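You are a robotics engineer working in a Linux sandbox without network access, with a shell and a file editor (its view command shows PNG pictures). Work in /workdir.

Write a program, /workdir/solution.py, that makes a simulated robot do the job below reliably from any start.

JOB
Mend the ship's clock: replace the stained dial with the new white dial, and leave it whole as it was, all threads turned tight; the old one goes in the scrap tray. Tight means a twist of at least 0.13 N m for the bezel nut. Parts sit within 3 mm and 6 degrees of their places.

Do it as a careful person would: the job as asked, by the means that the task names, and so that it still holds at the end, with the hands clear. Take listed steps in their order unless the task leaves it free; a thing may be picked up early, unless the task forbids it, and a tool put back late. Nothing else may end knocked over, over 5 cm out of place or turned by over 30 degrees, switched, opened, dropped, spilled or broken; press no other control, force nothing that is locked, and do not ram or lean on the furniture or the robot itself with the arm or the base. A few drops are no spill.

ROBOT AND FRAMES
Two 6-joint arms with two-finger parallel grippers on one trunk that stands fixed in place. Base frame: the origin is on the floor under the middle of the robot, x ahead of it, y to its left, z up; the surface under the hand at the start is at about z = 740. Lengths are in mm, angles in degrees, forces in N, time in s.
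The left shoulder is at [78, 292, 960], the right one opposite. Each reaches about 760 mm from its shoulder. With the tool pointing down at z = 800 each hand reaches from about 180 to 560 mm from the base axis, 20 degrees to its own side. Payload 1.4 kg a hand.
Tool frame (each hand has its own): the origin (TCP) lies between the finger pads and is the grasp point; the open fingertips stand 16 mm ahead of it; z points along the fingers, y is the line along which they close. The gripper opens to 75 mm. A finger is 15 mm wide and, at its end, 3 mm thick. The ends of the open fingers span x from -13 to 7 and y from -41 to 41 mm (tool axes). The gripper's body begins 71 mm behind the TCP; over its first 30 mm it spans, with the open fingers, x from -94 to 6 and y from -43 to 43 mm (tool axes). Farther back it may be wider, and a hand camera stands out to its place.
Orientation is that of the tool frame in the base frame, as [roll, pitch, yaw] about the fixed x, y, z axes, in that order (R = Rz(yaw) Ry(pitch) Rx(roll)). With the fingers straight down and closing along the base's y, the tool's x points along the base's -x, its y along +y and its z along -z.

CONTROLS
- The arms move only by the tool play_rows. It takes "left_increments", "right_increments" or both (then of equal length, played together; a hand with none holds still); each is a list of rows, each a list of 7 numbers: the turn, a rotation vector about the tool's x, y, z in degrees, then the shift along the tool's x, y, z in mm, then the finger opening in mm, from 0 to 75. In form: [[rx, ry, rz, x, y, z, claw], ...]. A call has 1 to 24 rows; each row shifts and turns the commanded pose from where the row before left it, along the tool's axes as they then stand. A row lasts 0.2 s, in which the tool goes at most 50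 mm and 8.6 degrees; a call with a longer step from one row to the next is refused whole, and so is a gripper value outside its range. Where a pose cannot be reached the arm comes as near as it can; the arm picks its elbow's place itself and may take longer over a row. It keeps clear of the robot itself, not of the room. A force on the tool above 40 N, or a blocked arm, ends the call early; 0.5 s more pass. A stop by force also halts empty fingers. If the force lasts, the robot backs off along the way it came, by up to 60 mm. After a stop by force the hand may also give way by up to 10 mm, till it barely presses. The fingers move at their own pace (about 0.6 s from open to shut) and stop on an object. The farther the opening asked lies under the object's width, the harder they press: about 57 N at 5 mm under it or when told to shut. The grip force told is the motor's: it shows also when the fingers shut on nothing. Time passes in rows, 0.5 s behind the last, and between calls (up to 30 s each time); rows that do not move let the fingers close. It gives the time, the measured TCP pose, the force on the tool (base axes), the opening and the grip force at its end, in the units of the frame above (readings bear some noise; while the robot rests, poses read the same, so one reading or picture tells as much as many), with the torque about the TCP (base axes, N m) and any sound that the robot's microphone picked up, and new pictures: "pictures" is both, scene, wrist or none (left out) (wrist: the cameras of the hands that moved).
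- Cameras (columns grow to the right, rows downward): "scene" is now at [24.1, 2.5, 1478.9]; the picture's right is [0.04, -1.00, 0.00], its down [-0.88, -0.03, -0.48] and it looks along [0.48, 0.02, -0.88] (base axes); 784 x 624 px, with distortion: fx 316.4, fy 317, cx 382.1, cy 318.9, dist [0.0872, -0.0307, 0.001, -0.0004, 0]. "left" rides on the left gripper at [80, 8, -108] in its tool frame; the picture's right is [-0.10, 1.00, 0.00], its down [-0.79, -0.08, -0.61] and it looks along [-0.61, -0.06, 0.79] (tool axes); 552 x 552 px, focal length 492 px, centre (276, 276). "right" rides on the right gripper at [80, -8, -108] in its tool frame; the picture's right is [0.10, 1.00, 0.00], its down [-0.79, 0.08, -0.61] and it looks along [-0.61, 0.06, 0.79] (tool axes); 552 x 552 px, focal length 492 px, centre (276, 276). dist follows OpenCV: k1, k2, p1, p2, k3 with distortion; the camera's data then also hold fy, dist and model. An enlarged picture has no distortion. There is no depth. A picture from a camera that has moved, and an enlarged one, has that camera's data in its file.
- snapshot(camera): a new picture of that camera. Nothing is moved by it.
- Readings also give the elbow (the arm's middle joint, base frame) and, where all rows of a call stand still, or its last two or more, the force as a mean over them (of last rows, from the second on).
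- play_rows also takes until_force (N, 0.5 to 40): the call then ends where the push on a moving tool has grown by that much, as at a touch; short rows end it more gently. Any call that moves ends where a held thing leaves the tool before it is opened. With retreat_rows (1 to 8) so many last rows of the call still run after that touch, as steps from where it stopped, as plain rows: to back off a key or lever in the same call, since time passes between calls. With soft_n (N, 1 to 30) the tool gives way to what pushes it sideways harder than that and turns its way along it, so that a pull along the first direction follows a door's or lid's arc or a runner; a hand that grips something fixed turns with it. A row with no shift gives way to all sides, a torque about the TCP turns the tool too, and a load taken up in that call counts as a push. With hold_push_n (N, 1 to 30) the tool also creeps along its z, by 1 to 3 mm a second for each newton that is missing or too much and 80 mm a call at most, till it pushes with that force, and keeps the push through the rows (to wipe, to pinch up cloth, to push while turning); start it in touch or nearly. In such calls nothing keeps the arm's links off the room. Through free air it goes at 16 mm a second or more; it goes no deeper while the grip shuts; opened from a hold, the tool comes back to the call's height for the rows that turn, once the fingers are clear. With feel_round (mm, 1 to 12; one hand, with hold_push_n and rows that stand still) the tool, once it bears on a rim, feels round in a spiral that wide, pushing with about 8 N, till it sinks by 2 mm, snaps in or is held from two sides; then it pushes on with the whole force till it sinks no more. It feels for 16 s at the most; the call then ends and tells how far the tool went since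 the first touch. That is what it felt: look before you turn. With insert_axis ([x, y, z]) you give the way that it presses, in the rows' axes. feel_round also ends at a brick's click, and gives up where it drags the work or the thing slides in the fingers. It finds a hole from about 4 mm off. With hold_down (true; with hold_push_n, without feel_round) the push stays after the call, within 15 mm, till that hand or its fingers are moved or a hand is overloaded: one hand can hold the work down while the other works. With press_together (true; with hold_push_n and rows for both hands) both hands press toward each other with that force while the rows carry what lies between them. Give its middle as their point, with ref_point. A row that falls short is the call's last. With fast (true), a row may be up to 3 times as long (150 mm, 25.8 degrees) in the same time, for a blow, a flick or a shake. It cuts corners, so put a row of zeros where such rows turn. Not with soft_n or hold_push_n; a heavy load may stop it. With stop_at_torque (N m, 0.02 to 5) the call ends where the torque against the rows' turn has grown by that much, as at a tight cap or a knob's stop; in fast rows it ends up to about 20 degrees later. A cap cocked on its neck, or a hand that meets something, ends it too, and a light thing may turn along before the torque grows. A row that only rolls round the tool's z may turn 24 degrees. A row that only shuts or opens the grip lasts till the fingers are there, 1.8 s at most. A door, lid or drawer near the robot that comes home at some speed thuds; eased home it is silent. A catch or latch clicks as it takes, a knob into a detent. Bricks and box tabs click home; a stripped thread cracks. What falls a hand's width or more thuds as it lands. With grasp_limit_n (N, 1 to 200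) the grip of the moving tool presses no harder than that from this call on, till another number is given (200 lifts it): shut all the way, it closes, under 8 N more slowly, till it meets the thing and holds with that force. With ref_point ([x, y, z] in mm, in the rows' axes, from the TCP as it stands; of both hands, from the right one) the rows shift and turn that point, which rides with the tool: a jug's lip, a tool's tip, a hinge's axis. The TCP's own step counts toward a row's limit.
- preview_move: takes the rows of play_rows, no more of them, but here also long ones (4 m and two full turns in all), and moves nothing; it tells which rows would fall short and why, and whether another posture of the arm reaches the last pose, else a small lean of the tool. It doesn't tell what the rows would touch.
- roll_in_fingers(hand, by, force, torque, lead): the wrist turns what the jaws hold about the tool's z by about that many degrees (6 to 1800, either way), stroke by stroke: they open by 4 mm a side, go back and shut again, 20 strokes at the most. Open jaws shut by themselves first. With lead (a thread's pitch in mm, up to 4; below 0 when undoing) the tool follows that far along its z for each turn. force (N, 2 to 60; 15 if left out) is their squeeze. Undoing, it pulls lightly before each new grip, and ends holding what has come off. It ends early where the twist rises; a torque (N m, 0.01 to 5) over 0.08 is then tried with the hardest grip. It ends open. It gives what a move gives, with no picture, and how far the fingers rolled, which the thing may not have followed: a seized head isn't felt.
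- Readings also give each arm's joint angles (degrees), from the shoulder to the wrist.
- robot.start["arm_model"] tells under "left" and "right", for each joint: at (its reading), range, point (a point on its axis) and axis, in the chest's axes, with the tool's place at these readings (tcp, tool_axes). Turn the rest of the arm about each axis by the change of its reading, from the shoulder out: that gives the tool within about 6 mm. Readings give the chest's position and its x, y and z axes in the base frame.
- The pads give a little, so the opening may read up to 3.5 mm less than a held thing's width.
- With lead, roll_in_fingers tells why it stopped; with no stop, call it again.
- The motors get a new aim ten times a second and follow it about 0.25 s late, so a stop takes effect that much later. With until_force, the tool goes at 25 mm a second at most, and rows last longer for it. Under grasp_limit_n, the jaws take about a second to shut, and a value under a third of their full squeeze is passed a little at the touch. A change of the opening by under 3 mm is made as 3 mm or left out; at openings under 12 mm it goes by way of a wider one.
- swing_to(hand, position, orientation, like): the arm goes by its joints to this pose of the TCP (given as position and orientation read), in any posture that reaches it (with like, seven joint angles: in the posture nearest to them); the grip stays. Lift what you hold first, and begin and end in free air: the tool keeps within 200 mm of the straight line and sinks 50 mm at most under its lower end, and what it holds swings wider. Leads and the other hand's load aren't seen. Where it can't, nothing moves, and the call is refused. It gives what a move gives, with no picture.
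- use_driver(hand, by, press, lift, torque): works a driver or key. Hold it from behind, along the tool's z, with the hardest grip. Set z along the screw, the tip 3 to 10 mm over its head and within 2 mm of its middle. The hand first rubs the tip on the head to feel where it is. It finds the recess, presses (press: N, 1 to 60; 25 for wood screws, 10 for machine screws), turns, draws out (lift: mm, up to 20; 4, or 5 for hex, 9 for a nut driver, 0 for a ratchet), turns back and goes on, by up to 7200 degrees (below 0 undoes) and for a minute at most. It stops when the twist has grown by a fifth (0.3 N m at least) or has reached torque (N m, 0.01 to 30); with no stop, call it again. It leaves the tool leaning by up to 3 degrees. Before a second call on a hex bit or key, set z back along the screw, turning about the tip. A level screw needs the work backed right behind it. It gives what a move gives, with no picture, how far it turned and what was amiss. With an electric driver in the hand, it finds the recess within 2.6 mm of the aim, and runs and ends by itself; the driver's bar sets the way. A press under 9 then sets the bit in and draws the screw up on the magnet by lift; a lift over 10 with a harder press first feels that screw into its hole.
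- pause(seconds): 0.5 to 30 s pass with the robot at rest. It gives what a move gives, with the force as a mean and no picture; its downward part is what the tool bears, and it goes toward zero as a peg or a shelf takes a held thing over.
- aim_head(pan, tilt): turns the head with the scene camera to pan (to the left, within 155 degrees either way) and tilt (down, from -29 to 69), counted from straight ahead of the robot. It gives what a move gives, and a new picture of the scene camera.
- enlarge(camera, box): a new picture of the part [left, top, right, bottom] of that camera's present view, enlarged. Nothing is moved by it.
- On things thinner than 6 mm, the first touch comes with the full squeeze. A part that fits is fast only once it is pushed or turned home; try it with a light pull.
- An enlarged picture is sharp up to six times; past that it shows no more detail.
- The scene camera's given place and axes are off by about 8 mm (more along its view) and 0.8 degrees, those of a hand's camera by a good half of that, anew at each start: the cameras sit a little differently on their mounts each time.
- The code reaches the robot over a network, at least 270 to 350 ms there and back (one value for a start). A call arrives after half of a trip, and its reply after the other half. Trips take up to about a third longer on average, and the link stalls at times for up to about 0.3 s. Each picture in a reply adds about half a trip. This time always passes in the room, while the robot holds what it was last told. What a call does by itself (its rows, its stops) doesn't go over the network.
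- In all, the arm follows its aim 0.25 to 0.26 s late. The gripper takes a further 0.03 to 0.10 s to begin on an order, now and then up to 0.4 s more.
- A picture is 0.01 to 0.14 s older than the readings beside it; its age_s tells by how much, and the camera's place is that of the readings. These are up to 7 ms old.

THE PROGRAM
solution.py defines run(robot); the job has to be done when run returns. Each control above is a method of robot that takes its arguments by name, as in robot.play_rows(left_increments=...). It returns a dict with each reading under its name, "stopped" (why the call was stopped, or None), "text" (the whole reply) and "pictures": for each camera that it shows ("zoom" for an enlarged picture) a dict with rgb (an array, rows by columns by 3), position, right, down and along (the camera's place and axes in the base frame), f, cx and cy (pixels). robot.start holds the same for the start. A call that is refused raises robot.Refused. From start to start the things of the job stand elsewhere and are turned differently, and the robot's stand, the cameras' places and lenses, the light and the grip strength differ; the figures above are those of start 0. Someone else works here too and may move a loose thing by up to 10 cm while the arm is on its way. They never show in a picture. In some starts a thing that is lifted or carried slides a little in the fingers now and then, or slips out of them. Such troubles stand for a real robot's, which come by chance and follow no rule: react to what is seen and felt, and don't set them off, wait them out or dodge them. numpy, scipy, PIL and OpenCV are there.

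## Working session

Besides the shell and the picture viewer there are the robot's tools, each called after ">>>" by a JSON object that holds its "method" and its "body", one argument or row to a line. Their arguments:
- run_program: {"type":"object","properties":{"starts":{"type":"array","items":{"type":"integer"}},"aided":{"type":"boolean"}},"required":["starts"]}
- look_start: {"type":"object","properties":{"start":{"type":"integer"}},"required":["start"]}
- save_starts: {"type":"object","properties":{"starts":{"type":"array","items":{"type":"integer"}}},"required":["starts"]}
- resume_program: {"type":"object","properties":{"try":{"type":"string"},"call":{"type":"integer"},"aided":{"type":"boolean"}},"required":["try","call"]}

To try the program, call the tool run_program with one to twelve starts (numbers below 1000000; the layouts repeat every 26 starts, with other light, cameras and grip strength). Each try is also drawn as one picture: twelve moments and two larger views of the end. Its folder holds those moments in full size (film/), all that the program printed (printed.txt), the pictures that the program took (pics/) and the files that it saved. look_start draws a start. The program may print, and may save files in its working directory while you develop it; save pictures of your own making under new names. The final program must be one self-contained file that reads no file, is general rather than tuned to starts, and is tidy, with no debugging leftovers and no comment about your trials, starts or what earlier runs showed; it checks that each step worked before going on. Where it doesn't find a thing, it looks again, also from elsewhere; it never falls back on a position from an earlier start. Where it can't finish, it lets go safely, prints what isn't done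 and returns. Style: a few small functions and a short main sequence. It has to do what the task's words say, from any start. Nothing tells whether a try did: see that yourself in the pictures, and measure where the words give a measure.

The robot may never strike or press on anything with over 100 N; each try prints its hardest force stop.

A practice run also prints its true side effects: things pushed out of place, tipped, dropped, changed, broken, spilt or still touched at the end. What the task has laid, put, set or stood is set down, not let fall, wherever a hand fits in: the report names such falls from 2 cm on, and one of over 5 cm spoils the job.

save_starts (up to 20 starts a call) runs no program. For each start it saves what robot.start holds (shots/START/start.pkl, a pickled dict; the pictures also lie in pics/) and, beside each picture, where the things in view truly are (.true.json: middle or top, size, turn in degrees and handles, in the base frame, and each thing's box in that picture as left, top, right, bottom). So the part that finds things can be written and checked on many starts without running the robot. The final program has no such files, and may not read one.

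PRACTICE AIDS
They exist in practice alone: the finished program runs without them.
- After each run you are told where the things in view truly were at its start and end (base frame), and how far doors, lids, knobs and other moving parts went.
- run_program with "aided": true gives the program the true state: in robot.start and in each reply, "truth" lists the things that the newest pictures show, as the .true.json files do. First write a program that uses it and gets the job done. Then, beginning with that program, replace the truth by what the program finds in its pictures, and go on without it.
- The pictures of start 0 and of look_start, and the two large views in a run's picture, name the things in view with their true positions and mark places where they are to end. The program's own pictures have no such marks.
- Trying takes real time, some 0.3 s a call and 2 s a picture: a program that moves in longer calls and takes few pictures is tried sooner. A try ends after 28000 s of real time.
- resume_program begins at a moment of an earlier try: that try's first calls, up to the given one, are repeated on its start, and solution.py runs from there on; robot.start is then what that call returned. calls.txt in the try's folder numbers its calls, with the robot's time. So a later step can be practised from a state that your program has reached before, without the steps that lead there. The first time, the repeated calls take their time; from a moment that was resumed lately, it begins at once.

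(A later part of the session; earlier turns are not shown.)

View /workdir/tmp/a.png

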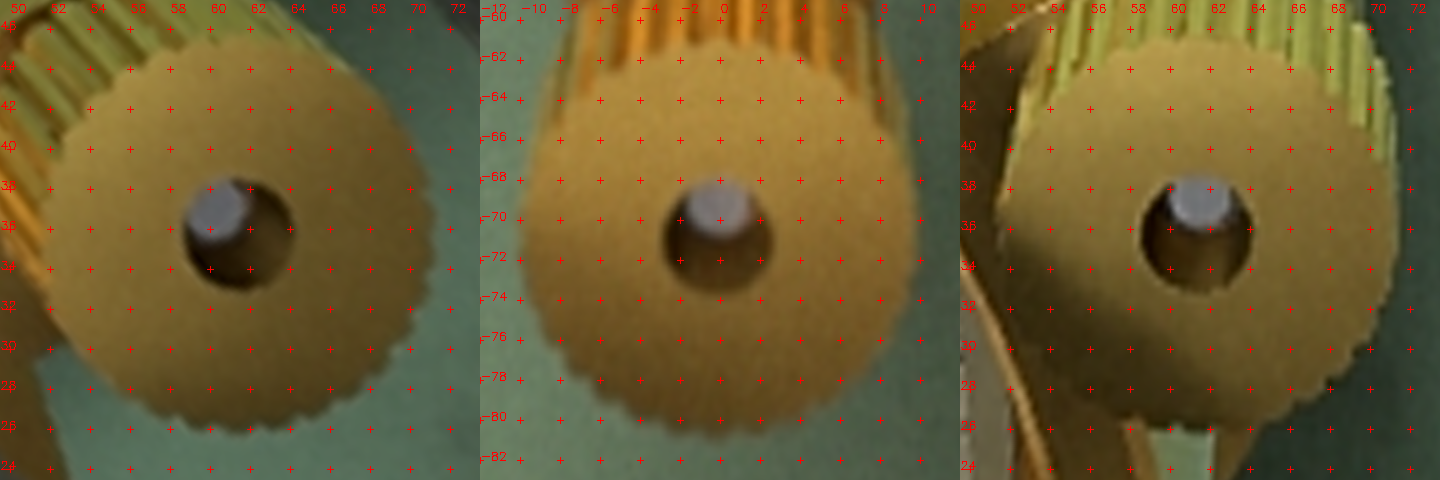

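```bash
cd /workdir && ls -la . src dev && cat build.sh && wc -l src/* dev/* && cat src/a_geom.py src/b_shapes.py
```

```text
.:
total 116
drwxr-xr-x  9 agent agent  4096 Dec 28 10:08 .
drwxr-xr-x 22 root  root   4096 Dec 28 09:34 ..
-rwxr-xr-x  1 agent agent    62 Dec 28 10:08 build.sh
drwxr-xr-x  2 agent agent  4096 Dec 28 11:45 dev
-rw-r--r--  1 agent agent   752 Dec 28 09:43 lay.py
-rw-r--r--  1 agent agent   394 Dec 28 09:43 mont.py
-rw-r--r--  1 agent agent   531 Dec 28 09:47 mt.py
-rw-r--r--  1 agent agent  1293 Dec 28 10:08 ov.py
drwxr-xr-x  2 agent agent  4096 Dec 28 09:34 pics
drwxr-xr-x 65 agent agent  4096 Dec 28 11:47 runs
drwxr-xr-x 28 agent agent  4096 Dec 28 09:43 shots
-rw-r--r--  1 agent agent 57350 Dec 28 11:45 solution.py
drwxr-xr-x  2 agent agent  4096 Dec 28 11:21 src
drwxr-xr-x  3 agent agent  4096 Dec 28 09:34 start0
drwxr-xr-x  3 agent agent  4096 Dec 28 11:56 tmp

dev:
total 100
drwxr-xr-x 2 agent agent 4096 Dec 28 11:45 .
drwxr-xr-x 9 agent agent 4096 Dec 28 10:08 ..
-rw-r--r-- 1 agent agent 1223 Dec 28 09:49 base0.py
-rw-r--r-- 1 agent agent 1201 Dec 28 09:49 e1.py
-rw-r--r-- 1 agent agent 1909 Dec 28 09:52 e2.py
-rw-r--r-- 1 agent agent 1263 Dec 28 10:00 e3.py
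-rw-r--r-- 1 agent agent 3126 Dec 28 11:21 fake.py
-rw-r--r-- 1 agent agent  609 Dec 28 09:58 fing0.py
-rw-r--r-- 1 agent agent 1275 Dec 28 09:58 fing1.py
-rw-r--r-- 1 agent agent 2660 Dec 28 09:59 fing2.py
-rw-r--r-- 1 agent agent  604 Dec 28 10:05 fingm.py
-rw-r--r-- 1 agent agent 2944 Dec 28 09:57 geo1.py
-rw-r--r-- 1 agent agent 1619 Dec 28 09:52 kin.py
-rw-r--r-- 1 agent agent 2028 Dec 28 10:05 kin1.py
-rw-r--r-- 1 agent agent 1160 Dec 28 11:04 lib.py
-rw-r--r-- 1 agent agent 1662 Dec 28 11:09 offline.py
-rw-r--r-- 1 agent agent  482 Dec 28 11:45 refit.py
-rw-r--r-- 1 agent agent 1380 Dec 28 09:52 t1.py
-rw-r--r-- 1 agent agent 3235 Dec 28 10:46 tail.py
-rw-r--r-- 1 agent agent 5968 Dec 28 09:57 vis.py
-rw-r--r-- 1 agent agent 1405 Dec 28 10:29 x0.py
-rw-r--r-- 1 agent agent 2863 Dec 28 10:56 x1.py
-rw-r--r-- 1 agent agent 5402 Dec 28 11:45 x2.py

src:
total 68
drwxr-xr-x 2 agent agent  4096 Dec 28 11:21 .
drwxr-xr-x 9 agent agent  4096 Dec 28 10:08 ..
-rw-r--r-- 1 agent agent  1890 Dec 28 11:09 a_geom.py
-rw-r--r-- 1 agent agent  6122 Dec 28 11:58 b_shapes.py
-rw-r--r-- 1 agent agent  7127 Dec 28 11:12 c_vision.py
-rw-r--r-- 1 agent agent 10538 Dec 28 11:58 d_arm.py
-rw-r--r-- 1 agent agent  3390 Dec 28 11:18 e_table.py
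-rw-r--r-- 1 agent agent 14720 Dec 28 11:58 f_job.py
-rw-r--r-- 1 agent agent  5106 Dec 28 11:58 g_nut.py
#!/bin/bash
cat src/[a-y]_*.py dev/tail.py "$@" > solution.py
   75 src/a_geom.py
  110 src/b_shapes.py
  127 src/c_vision.py
  207 src/d_arm.py
   64 src/e_table.py
  305 src/f_job.py
  127 src/g_nut.py
   31 dev/base0.py
   28 dev/e1.py
   39 dev/e2.py
   26 dev/e3.py
   55 dev/fake.py
   12 dev/fing0.py
   21 dev/fing1.py
   51 dev/fing2.py
   11 dev/fingm.py
   49 dev/geo1.py
   34 dev/kin.py
   32 dev/kin1.py
   21 dev/lib.py
   22 dev/offline.py
    8 dev/refit.py
   28 dev/t1.py
   61 dev/tail.py
  109 dev/vis.py
   21 dev/x0.py
   41 dev/x1.py
   79 dev/x2.py
 1794 total
"""Mend the ship's clock: take it apart, change the dial and build it up again.

The arms' readings are off by millimetres and degrees, so every part is found by fitting its
outline to a hand camera's picture, and each such fit also corrects the joint angles of that arm.
Poses are 4 x 4 matrices in the base frame; lengths are in mm, angles in degrees.
"""
import cv2
import numpy as np
from numpy.linalg import inv, norm
from scipy.ndimage import maximum_filter1d
from scipy.optimize import lsq_linear
from scipy.spatial.transform import Rotation

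TABLE = 740.0
TIP = 16.0  # the fingertips stand this far ahead of the TCP


class Trouble(Exception):
    """A step has not worked."""


# ---------------------------------------------------------------- poses

def frame(shift=(0, 0, 0), turn=(0, 0, 0)):
    T = np.eye(4)
    T[:3, :3] = cv2.Rodrigues(np.radians(np.array(turn, float)))[0]
    T[:3, 3] = shift
    return T


def unframe(T):
    return np.r_[T[:3, 3], Rotation.from_matrix(T[:3, :3]).as_rotvec(degrees=True)]


def flat(x, y, z, yaw=0):
    return frame((x, y, z), (0, 0, yaw))


def up(height):
    return frame((0, 0, height))


def apply(T, points):
    return np.asarray(points) @ T[:3, :3].T + T[:3, 3]


def bearing(vector):
    return np.degrees(np.arctan2(vector[1], vector[0]))


def yaw_of(T):
    return bearing(T[:3, 0])


def tilt_of(T):
    return np.degrees(np.arccos(np.clip(T[2, 2], -1, 1)))


def wrap(angle):
    return (angle + 180) % 360 - 180


def polar(radius, angle):
    return radius * np.array([np.cos(np.radians(angle)), np.sin(np.radians(angle))])


def tips_at(point, heading, lean=0):
    """The tool pose with the fingertips at point, the camera facing heading and the fingers leaning that way."""
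    return flat(*point, heading) @ frame(turn=(0, 180 - lean, 0)) @ up(-TIP)


def heading_of(tool):
    return bearing(tool[:3, 1]) - 90


# ---------------------------------------------------------------- the parts' shapes

def ring(x, y, radius, z, start=0, sweep=360):
    """Edge points (place and direction) on a level circle."""
    count = int(max(40, 2.5 * radius) * sweep / 360 + 1)
    cos, sin = polar(1, start + sweep * (np.arange(count) + 0.5) / count)
    return np.c_[x + radius * cos, y + radius * sin, np.full(count, z), -sin, cos, 0 * cos]


def path(*corners, gap=2.0):
    """Edge points on straight lines from corner to corner."""
    pieces = []
    for a, b in zip(np.array(corners, float), np.array(corners[1:], float)):
        count = int(norm(b - a) / gap + 1)
        pieces.append(np.c_[a + np.outer((np.arange(count) + 0.5) / count, b - a), np.tile((b - a) / norm(b - a), (count, 1))])
    return np.vstack(pieces)


class Shape:
    """Edges, upright cylinders (x, y, radius, low, high) whose sides show, and tubes (with a bore) that hide edges."""

    def __init__(self, edges, sides=(), tubes=()):
        self.edges, self.sides, self.tubes = np.vstack(edges), list(sides), list(tubes)
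        self.middle = self.edges[:, :3].mean(0)

    def __add__(self, other):
        return Shape([self.edges, other.edges], self.sides + other.sides, self.tubes + other.tubes)

    def placed(self, T):
        def shifted(x, y, radius, low, high, *bore):
            x, y, z = apply(T, (x, y, 0))
            return (x, y, radius, low + z, high + z, *bore)
        edges = np.c_[apply(T, self.edges[:, :3]), self.edges[:, 3:] @ T[:3, :3].T]
        return Shape([edges], [shifted(*s) for s in self.sides], [shifted(*t) for t in self.tubes])

    def behind(self, other):
        return Shape([self.edges], self.sides, self.tubes + other.tubes)

    def holds(self, points, margin):
        """Which points lie in the tubes, widened by margin."""
        inside = np.zeros(points.shape[:-1], bool)
        for x, y, radius, low, high, bore in self.tubes:
            off = (points[..., 0] - x) ** 2 + (points[..., 1] - y) ** 2
            inside |= ((off < (radius + margin) ** 2) & (off >= (bore and max(0, bore - margin)) ** 2)
                       & (points[..., 2] > low - 0.01) & (points[..., 2] < high - 0.3))
        return inside

    def seen(self, T):
        """The edge points that a camera sees, if T is the shape's pose in its frame."""
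        eye, edges = inv(T)[:3, 3], [self.edges]
        for x, y, radius, low, high in self.sides:
            away = eye[:2] - (x, y)
            for sign in (-1, 1):
                foot = polar(radius, bearing(away) + sign * np.degrees(np.arccos(min(1, radius / norm(away))))) + (x, y)
                edges.append(path((*foot, low), (*foot, high), gap=np.clip((high - low) / 8, 0.7, 3)))
        edges = np.vstack(edges)
        rays = eye - edges[:, :3]
        rays = edges[:, None, :3] + (rays / norm(rays, axis=1)[:, None])[:, None] * np.r_[0:16:0.8, 16:110:2.5][:, None]
        return edges[~self.holds(rays, -0.3).any(1)]


def fingers(opening):
    """The outline of both fingers in the tool frame."""
    one = np.vstack([path((6.85, 2.26, 16.1), (6.7, 7.4, -11.55), (6.5, 16.55, -32.85)),
                     path((4.7, 0.13, 15.7), (-4.4, 0.18, 15.7), (-16.7, 0.14, 1.95), (-26.4, 0.72, -9)),
                     path((5.96, 0.08, 15.5), (6.4, 2.3, 16.07), gap=0.6)]) + [0, opening / 2, 0, 0, 0, 0]
    return Shape([one, one * [1, -1, 1, 1, -1, 1]])


FINGER_HULLS = (np.array([(6.4, 0, 16), (6.9, 2.3, 16.1), (-4.4, 0, 16), (6.7, 7.4, -11.5), (8, 0, -11.5), (-27, 0, -9)]),
                np.array([(6.7, 7.4, -11.5), (8, 0, -11.5), (-27, 0, -9), (6.5, 34, -70), (10, 0, -70), (-72, 0, -70)]))
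PALM = np.array([(6, -70, -58), (6, 70, -58), (6, -70, -110), (6, 70, -110)])



def hand_points(opening):
    """Points all over the fingers, the body, the camera and its line of sight, in the tool frame."""
    points = [(x, side * (opening / 2 + y), TIP - h) for h in range(0, 110, 5) for x in np.arange(7, -8 - 0.9 * h, -6)
              for y in (0, 2.5 + 0.3 * h) for side in (-1, 1)]
    points += [(x, y, -80) for x in range(20, 111, 15) for y in (-30, 0, 30)]
    return np.array(points + [(80 * k, 0, TIP - 124 * k) for k in np.arange(0.2, 1, 0.05)])


def clock_hand(height, bore, *blade):
    """A hand along x: its hub, and a blade with these corners (length, half width)."""
    outline = [path(*[(x, side * y, 1.2) for x, y in blade], gap=0.8) for side in (-1, 1)]
    return Shape([ring(0, 0, 5.9, height), ring(0, 0, bore, height), *outline], [(0, 0, 6, 1, height)], [(0, 0, 6, 0, height, 0)])


# The clock's frame: origin on the table under the arbor, y towards XII. A part's origin is under its middle.
POST_ANGLES = (30, 150, 270)
POSTS = [polar(71, a) for a in POST_ANGLES]
CASE = Shape([ring(0, 0, 70.2, 3.8, a + 10, 100) for a in POST_ANGLES]
             + [ring(*p, 11.1, 3.8, a - 80, 160) for p, a in zip(POSTS, POST_ANGLES)]
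             + [ring(0, 82.7, 10, 3.8, -30, 240), ring(0, 82.7, 5, 3.8)],
             [(0, 0, 60, 10, 43)] + [(*p, 4.05, 8, 68) for p in POSTS],
             [(0, 0, 69.3, 0, 3.5, 0), (0, 0, 59.8, 0, 44, 0), (0, 82.7, 9.5, 0, 3.5, 5.5)]
             + [tube for p in POSTS for tube in ((*p, 4.1, 0, 70, 0), (*p, 2.4, 70, 86, 0))])
DIAL = Shape([ring(0, 0, 48, 11.3), ring(0, 0, 44.9, 10.8), ring(0, 0, 5.25, 1.5)], [],
             [(0, 0, 48, 0, 11, 45), (0, 0, 48, 0, 1.5, 5.3)])
HOUR = clock_hand(9, 3.6, (6, 1.3), (14, 1.3), (17.5, 4), (20, 3.8), (29, 0))
MINUTE = clock_hand(8, 2.3, (6, 1.3), (25, 1.8), (40, 0))
BEZEL = Shape([ring(0, 0, 59.9, 30.7), ring(0, 0, 53.4, 30.8), ring(0, 0, 60.05, 1.2)]
              + [ring(*p, 9, 31.7, a - 90, 180) for p, a in zip(POSTS, POST_ANGLES)], [(0, 0, 60, 2, 30)],
              [(0, 0, 59.8, 0, 30.7, 53.5)] + [(*(k * p), 8.5, 26, 31.5, 0) for p in POSTS for k in (0.88, 1)])
NUT = Shape([ring(0, 0, 9.45, 13), ring(0, 0, 9.45, 0), ring(0, 0, 2.73, 13)], [], [(0, 0, 9.4, 0, 13, 0)])
TRAY = Shape([path((-60, 74.5, 16), (60, 74.5, 16))], [], [(x, 72, 5, 0, 16, 0) for x in range(-72, 72, 9)])
TRAY = sum((TRAY.placed(flat(0, 0, 0, a)) for a in (90, 180, 270)), TRAY)
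```

```bash
cd /workdir && cat src/c_vision.py src/d_arm.py
```

```text
# ---------------------------------------------------------------- fitting outlines to pictures

class View:
    """A picture, its colour gradients and the pixels that no finger covers."""

    def __init__(self, picture):
        self.rgb, self.f = picture['rgb'], picture['f']
        self.centre = np.array([picture['cx'], picture['cy']]) - 0.5
        self.camera = frame(picture['position'])
        axes = np.array([picture[k] for k in ('right', 'down', 'along')]).T
        self.camera[:3, :3] = Rotation.from_matrix(axes).as_matrix()
        r, g, b = cv2.split(np.log(cv2.GaussianBlur(self.rgb.astype(np.float32), (0, 0), 0.8) + 20))
        self.colour = np.dstack([(r + g + b) / 3, 2 * (r - g), 0.75 * (r + g - 2 * b)])
        self.gx = cv2.Sobel(self.colour, cv2.CV_32F, 1, 0) / 8
        self.gy = cv2.Sobel(self.colour, cv2.CV_32F, 0, 1) / 8
        self.free = np.ones(self.rgb.shape[:2], np.uint8)

    def pixels(self, points):
        return points[..., :2] / np.maximum(points[..., 2:], 1) * self.f + self.centre

    def cover(self, points, margin):
        """Mark the hull of these points (camera frame) as hidden."""
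        hull = cv2.convexHull(np.clip(self.pixels(points), -8000, 8000).round().astype(np.int32))
        cv2.fillConvexPoly(self.free, hull, 0)
        cv2.polylines(self.free, [hull], True, 0, 2 * margin + 1)

    def shows(self, uv):
        height, width = self.free.shape
        col, row = np.clip(uv, 0, [width - 1, height - 1]).astype(int).T
        return (uv > 3).all(1) & (uv < [width - 4, height - 4]).all(1) & (self.free[row, col] > 0)

    def project(self, T, edges):
        """The pixels of edge points, and the edges' normals in the picture."""
        points = apply(T, edges[:, :3])
        uv = self.pixels(points)
        along = self.pixels(points + 0.1 * edges[:, 3:] @ T[:3, :3].T) - uv
        return uv, along[:, ::-1] * [-1, 1] / (norm(along, axis=1)[:, None] + 1e-9)

    def match(self, uv, normals, reach):
        """How far along each normal the best edge lies, and how clear it is."""
        steps = np.arange(-2 * reach, 2 * reach + 1) / 2
        slope = 0
        for side in (-1.5, 0, 1.5):
            at = (uv + side * normals[:, ::-1] * [1, -1])[:, None] + normals[:, None] * steps[:, None]
            gx, gy = (cv2.remap(g, at.astype(np.float32), None, cv2.INTER_LINEAR) for g in (self.gx, self.gy))
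            slope = slope + (gx * normals[:, None, :1] + gy * normals[:, None, 1:]) / 3
        g = norm(slope, axis=2)
        peak = np.pad((g[:, 1:-1] >= g[:, 2:]) & (g[:, 1:-1] > g[:, :-2]), ((0, 0), (1, 1)))
        k = np.argmax(peak * g / (g + 0.08) * np.exp(-0.5 * (steps / (0.6 * reach)) ** 2), 1).clip(1, len(steps) - 2)
        i = np.arange(len(k))
        a, b, c = g[i, k - 1], g[i, k], g[i, k + 1]
        offset = steps[k] + 0.25 * np.clip((a - c) / np.minimum(a - 2 * b + c, -1e-6), -1, 1)
        return offset, peak[i, k] * b ** 2 / (b ** 2 + 0.03 ** 2)


def search(view, shape, guesses, span):
    """Slide each guessed pose (camera frame) over the picture by up to span mm; returns scores and poses."""
    depth = apply(guesses[0], shape.middle)[2]
    span = span * view.f / depth
    step = int(np.clip(span / 25 + 1.5, 2, 5))
    total = np.sqrt((view.gx ** 2 + view.gy ** 2).sum(2)) + 1e-6
    maps = []
    for cos, sin in polar(1, np.arange(8) * 22.5).T.astype(np.float32):
        g = norm(view.gx * cos + view.gy * sin, axis=2)
        m = cv2.dilate((g / total) ** 6 * g / (g + 0.04), np.ones((2 * step - 1,) * 2))
        maps.append(np.pad(np.where(view.free, cv2.GaussianBlur(m, (0, 0), 0.6 * step), 0.3), 1, constant_values=0.3))
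    maps, shifts, found = np.array(maps, np.float32), np.arange(-int(span / step), span / step + 0.1).astype(int) * step, []
    for T in guesses:
        edges = shape.seen(T)
        uv, normals = view.project(T, edges[::len(edges) // 400 + 1])
        way = np.round(bearing(normals.T) / 22.5).astype(int) % 8
        cols, rows = (np.clip(uv[:, [k]].round().astype(int) + 1 + shifts, 0, maps.shape[2 - k] - 1) for k in (0, 1))
        score = maps[way[:, None, None], rows[:, :, None], cols[:, None, :]].mean(0)
        row, col = np.unravel_index(score.argmax(), score.shape)
        found.append((score.max(), frame(np.array([shifts[col], shifts[row], 0]) * depth / view.f) @ T))
    return found


def fit(view, shape, pose, sigma, x, T):
    """From x and T on, find the x (0 give or take sigma) for which pose(x) lays the shape on the picture's edges.

    Returns the share of the visible outline that has an edge under it, and x.
    """
    prior = np.diag(np.array(sigma, float) ** -2)
    for reach in (0, 0, 8, 6, 4, 3, 2, 2):
        edges = shape.seen(T)
        edges = edges[view.shows(view.project(T, edges)[0])]
        if len(edges) < 12:
            return 0.0, x
        uv, normals = view.project(T, edges)
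        offset, weight = view.match(uv, normals, reach) if reach else (0, np.ones(len(uv)))
        here, *moved = (((view.pixels(apply(pose(x + d), edges[:, :3])) - uv) * normals).sum(1)
                        for d in np.vstack([0 * x, 1e-3 * np.eye(len(x))]))
        J, step = (np.array(moved) - here).T / 1e-3, 0 * x
        for _ in range(6):
            miss = offset - here - J @ step
            w = weight / (1 + (miss / (0.2 * reach + 0.2)) ** 2) ** 2 / 3 if reach else weight
            step = np.linalg.solve(J.T @ (J * w[:, None]) + prior, J.T @ (w * (offset - here)) - prior @ x)
        x = x + step
        T = pose(x)
    return float(np.mean(weight * (abs(miss) < 1.3))), x


def locate(view, shape, pose, sigma, span, variants=((),), tries=1):
    """Search and fit. Each variant is an x to begin the search with; the best few are fitted."""
    starts = [np.pad(np.array(x, float), (0, len(sigma) - len(x))) for x in variants]
    found = sorted(zip(search(view, shape, [pose(x) for x in starts], span), starts), key=lambda item: -item[0][0])
    return max((fit(view, shape, pose, sigma, x, T) for (_, T), x in found[:tries]), key=lambda result: result[0])


def dial_turn(view, T, widest):
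    """By how much, up to widest, the dial's numerals and ticks are turned from its pose T (camera frame)."""
    angles = np.arange(1440) / 4

    def ink(radii):
        uv = view.pixels(apply(T, np.array([np.c_[polar(r, angles).T, 0 * angles + 1.5] for r in radii])))
        light = cv2.remap(view.colour[..., 0], uv.astype(np.float32), None, cv2.INTER_LINEAR).mean(0)
        dark = (maximum_filter1d(light, 90, mode='wrap') - light) * (shown := view.shows(uv.reshape(-1, 2)).reshape(len(radii), -1).all(0))
        return (dark - dark.sum() / max(1, shown.sum())) * shown

    widths = np.array([2.2, 4.4, 6.5, 8.7, 4, 6.2, 8.3, 10.5, 6.2, 4, 6.2, 8.3])
    numerals = (abs(wrap(angles[:, None] - 60 + 30 * np.arange(12))) < 0.8 * widths).any(1)
    turns, dark = np.arange(-widest, widest, 0.25), ink(np.arange(29, 37))
    turn = turns[np.argmax([np.roll(numerals, int(4 * t)) @ dark for t in turns])]
    return turn + np.angle(ink(np.arange(41.3, 43.3, 0.5)) @ np.exp(60j * np.radians(angles - turn)), deg=True) / 60


# ---------------------------------------------------------------- an arm

JOINTS = [0, 1, 3, 4, 5, 6]
PLAY = 0.15  # the first joint trails its motor by up to this angle
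SAFE = TABLE + 140  # with the fingertips this high, they and their load clear everything
SHELF = (165, 868)  # the robot keeps its hands out of the space behind this x and under this z
BULK = np.array([(x, y, z) for y in (-46, 46) for x, z in [(7, 16), (7, -90), *np.linspace((-7, 0), (-94, -71), 15), (-7, 16)]]
                + [(90, 0, -75), (115, 0, -100)])


class Arm:
    """One arm, moved in true poses: its readings are corrected by joint offsets that come from pictures."""

    def __init__(self, robot, side):
        self.robot, self.side = robot, side
        model, chest = robot.start['arm_model'][side], frame(robot.start['chest position'])
        chest[:3, :3] = np.array(robot.start['chest axes']).T
        self.zero, self.limits = np.array(model['at'])[JOINTS], np.array(model['range'])[JOINTS]
        self.pivots = apply(chest, model['point'])[JOINTS]
        self.axes = np.array([chest[:3, :3] @ model['axis'][j] / norm(model['axis'][j]) for j in JOINTS])
        self.tool = chest @ frame(model['tcp'], Rotation.from_matrix(np.array(model['tool_axes']).T).as_rotvec(degrees=True))
        self.base = self.pivots[0, :2]
        self.offset, self.way, self.lag, self.q, self.claw = np.zeros(6), np.zeros(6), 0.0, self.zero, 75.0
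        self.note(robot.start)
        self.aim, self.rows = self.read, []
        self.lens = View(robot.start['pictures'][side])
        self.mount = inv(self.read) @ self.lens.camera

    def forward(self, q):
        return self.chain(q)[0]

    def chain(self, q, point=(0, 0, 0)):
        """The tool's pose, and how a degree of each joint shifts a point in its frame (mm) and turns it (quarter degrees)."""
        T, axes, pivots = np.eye(4), [], []
        for axis, pivot, angle in zip(self.axes, self.pivots, q - self.zero):
            axes.append(T[:3, :3] @ axis)
            pivots.append(apply(T, pivot))
            step = frame(turn=axis * angle)
            step[:3, 3] = pivot - step[:3, :3] @ pivot
            T = T @ step
        T = T @ self.tool
        return T, np.vstack([np.radians(np.cross(axes, apply(T, point) - pivots)).T, 4 * np.array(axes).T])

    def outward(self, point):
        return bearing(point[:2] - self.base)

    def inverse(self, T, q=None):
        """The joint angles for a pose, and how far they miss it."""
        if q is None:
            q = np.array([self.outward(T[:, 3]) * self.axes[0, 2], 35, 85, 55, 90, 0])
            q[5] = wrap(heading_of(T) - heading_of(self.forward(q))) * np.sign(self.axes[5, 2])
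        for _ in range(20):
            now, J = self.chain(q)
            miss = np.r_[T[:3, 3] - now[:3, 3], 4 * unframe(T @ inv(now))[3:]]
            if norm(miss) < 0.01:
                break
            step = np.linalg.solve(J.T @ J + 0.01 * np.eye(6), J.T @ miss)
            q = q + step * min(1, 15 / abs(step).max())
        return q, norm(miss)

    def room(self, T):
        """What is left at this pose, in degrees to a joint's end or mm to the robot's shelf; below 0 it is out of reach."""
        if norm(T[:2, 3] - self.base) > 640:
            return -99
        q, miss = self.inverse(T)
        q = q - self.offset
        shelf = (apply(self.forward(q), BULK)[:, [0, 2]] - SHELF).max(1).min()
        return -miss if miss > 0.5 else min((q - self.limits[:, 0]).min(), (self.limits[:, 1] - q).min(), q[2] - 28, shelf)

    def note(self, reply):
        self.reply, self.width = reply, reply[self.side + '_width']
        turn = Rotation.from_euler('xyz', reply[self.side + '_orientation'], degrees=True)
        self.read = frame(reply[self.side + '_position'], turn.as_rotvec(degrees=True))
        q = self.inverse(self.read, np.array(reply[self.side + '_joint angles'])[JOINTS])[0]
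        self.lag, self.q = np.clip(self.lag + self.q[0] - q[0], -PLAY, PLAY), q

    def pose(self, change=0):
        return self.forward(self.q + self.offset + [self.lag, 0, 0, 0, 0, 0] + change)

    def aimed(self):
        return self.inverse(self.aim)[0]

    def queue(self, q1, shares, straight=True):
        """Add rows from the present aim to these joint angles, one for each share of the way."""
        q0, a, b = self.aimed(), self.aim[:3, 3], self.forward(q1)[:3, 3]
        for share in shares:
            T = self.forward(q0 + (q1 - q0) * share)
            if straight:
                T[:3, 3] = a + (b - a) * share
            step = unframe(inv(self.aim) @ T).tolist()
            self.rows.append([*step[3:], *step[:3], float(self.claw)])
            self.aim = T
        self.way = np.where(abs(q1 - q0) > 0.04, np.sign(q1 - q0), self.way)

    def toward(self, T, speed=40.0, turn=8.0, straight=True):
        """Add rows to a true pose, of at most speed mm and turn degrees each."""
        q0, q1 = self.aimed(), self.inverse(T)[0] - self.offset
        poses = [self.forward(q0 + (q1 - q0) * k / 4) for k in range(5)]
        steps = np.array([unframe(inv(a) @ b) for a, b in zip(poses, poses[1:])])
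        count = int(4 * max(norm(steps[:, :3], axis=1).max() / speed, norm(steps[:, 3:], axis=1).max() / turn)) + 1
        self.queue(q1, np.arange(1, count + 1) / count, straight)

    def along(self, poses, lead=0):
        """Add a row for each true pose."""
        for T in poses:
            self.queue(self.inverse(T)[0] - self.offset + lead, [1])

    def wait(self, count=1, claw=None):
        self.claw = self.claw if claw is None else claw
        self.rows += [[0, 0, 0, 0, 0, 0, float(self.claw)]] * count

    def play(self, **options):
        """Play the rows that have been added; tells whether they all ran."""
        rows, self.rows = self.rows, []
        for first in range(0, len(rows), 24):
            self.note(self.robot.play_rows(**{self.side + '_increments': rows[first:first + 24]}, **options))
            if self.reply['stopped'] or 'out of reach' in self.reply['text']:
                self.aim = self.read
                return False
        return True

    def go(self, **options):
        if not self.play(**options):
            raise Trouble(self.reply['stopped'] or 'a pose was out of reach')

    def move(self, T, speed=25.0):
        self.toward(T, speed)
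        self.wait()
        self.go()

    def aloft(self, T):
        """T raised to the safe height, and drawn in as far as the arm's reach asks."""
        T = up(max(0, SAFE - apply(T, (0, 0, TIP))[2])) @ T
        inward = flat(*polar(-8, self.outward(T[:, 3])), 0)
        return next((far for far in (np.linalg.matrix_power(inward, k) @ T for k in range(16)) if self.room(far) > 2), T)

    def travel(self, T):
        """Up, across and down to T."""
        self.toward(self.aloft(self.forward(self.aimed() + self.offset)), 30)
        self.toward(self.aloft(T), straight=False)
        self.move(T, 30)

    def ease(self, T, point=(0, 0, TIP)):
        """A short, slow step that brings a point of the tool to its place at T.

        Friction would swallow the order of a big joint that turns back, so these only go on as they last went.
        """
        now, J = self.pose(), self.chain(self.q + self.offset, point)[1]
        miss = np.r_[apply(T, point) - apply(now, point), 4 * unframe(T @ inv(now))[3:]]
        weight = np.array([5, 5, 1, 0.4, 0.4, 0.6])
        way = self.way * [1, 1, 1, 1, 0, 0] * (norm(miss[:2]) < 5)
        bounds = np.where(way > 0, 0, -np.inf), np.where(way < 0, 0, np.inf)
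        step = lsq_linear(J * weight[:, None], miss * weight, bounds, 'bvls').x
        self.queue(self.aimed() + step, np.sin(np.radians([18, 36, 54, 72, 90])))
        self.go()

    def grip(self, claw, **options):
        self.wait(2, claw)
        self.go(**options)
        return self.width

    def look(self, point=None, size=0):
        """A new picture; with a point, an enlarged one of size mm around it."""
        if point is None:
            view = View(self.robot.snapshot(camera=self.side)['pictures'][self.side])
        else:
            point, full = apply(inv(self.pose() @ self.mount), point), len(self.lens.rgb)
            side = int(np.clip(max(size, 70) * self.lens.f / point[2], full / 5, full))
            left, top = np.clip(self.lens.pixels(point) - side / 2, 0, full - side).astype(int).tolist()
            view = View(self.robot.enlarge(camera=self.side, box=[left, top, left + side, top + side])['pictures']['zoom'])
        margin = int(2 + 2 * view.f / self.lens.f)
        for sign in (-1, 1):
            for hull in FINGER_HULLS:
                view.cover(apply(inv(self.mount), (hull + [0, self.width / 2, 0]) * [1, sign, 1]), margin)
        view.cover(apply(inv(self.mount), PALM), margin)
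        return view

    def find_mount(self):
        """Measure how the camera sits on the hand from the outline of the fingers."""
        view = View(self.robot.snapshot(camera=self.side)['pictures'][self.side])
        given = inv(view.camera) @ self.read
        quality, x = locate(view, fingers(self.width), lambda x: frame(x[:3], x[3:]) @ given, [6, 6, 8, 0.4, 0.4, 0.4], 12,
                            [(0, 0, z) for z in range(-16, 17, 4)], 2)
        self.mount = inv(frame(x[:3], x[3:]) @ given)
        return quality

    def sight(self, view, shape, place, loose=(0.3, 0.2), drift=0.3, span=6, variants=((),), tries=1):
        """Fit a thing that lies level near place (give or take loose: mm, degrees), and the joint offsets with it."""
        def moved(x):
            return place @ flat(x[1], x[2], 0, x[0])
        quality, x = locate(view, shape, lambda x: inv(self.pose(x[3:]) @ self.mount) @ moved(x),
                            [loose[1], loose[0], loose[0]] + [drift] * 6, span, variants, tries)
        if quality < 0.6:
            return None
        self.offset = self.offset + x[3:]
        return moved(x)

    def find(self, view, shape, guess, loose, span, turns=(0,)):
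        """Fit a thing near guess, give or take loose: mm sideways, mm in height, degrees of tilt and degrees of turn."""
        def moved(x):
            return guess @ flat(*x[1:4], x[0]) @ frame(turn=(*x[4:], 0))
        eye = inv(self.pose() @ self.mount)
        quality, x = locate(view, shape, lambda x: eye @ moved(x), np.array(loose)[[3, 0, 0, 1, 2, 2]], span,
                            [(turn, 0, 0, z) for turn in turns for z in ((0, -4, 4) if len(turns) == 1 else (0,))], 3)
        return moved(x) if quality > 0.55 else None
```

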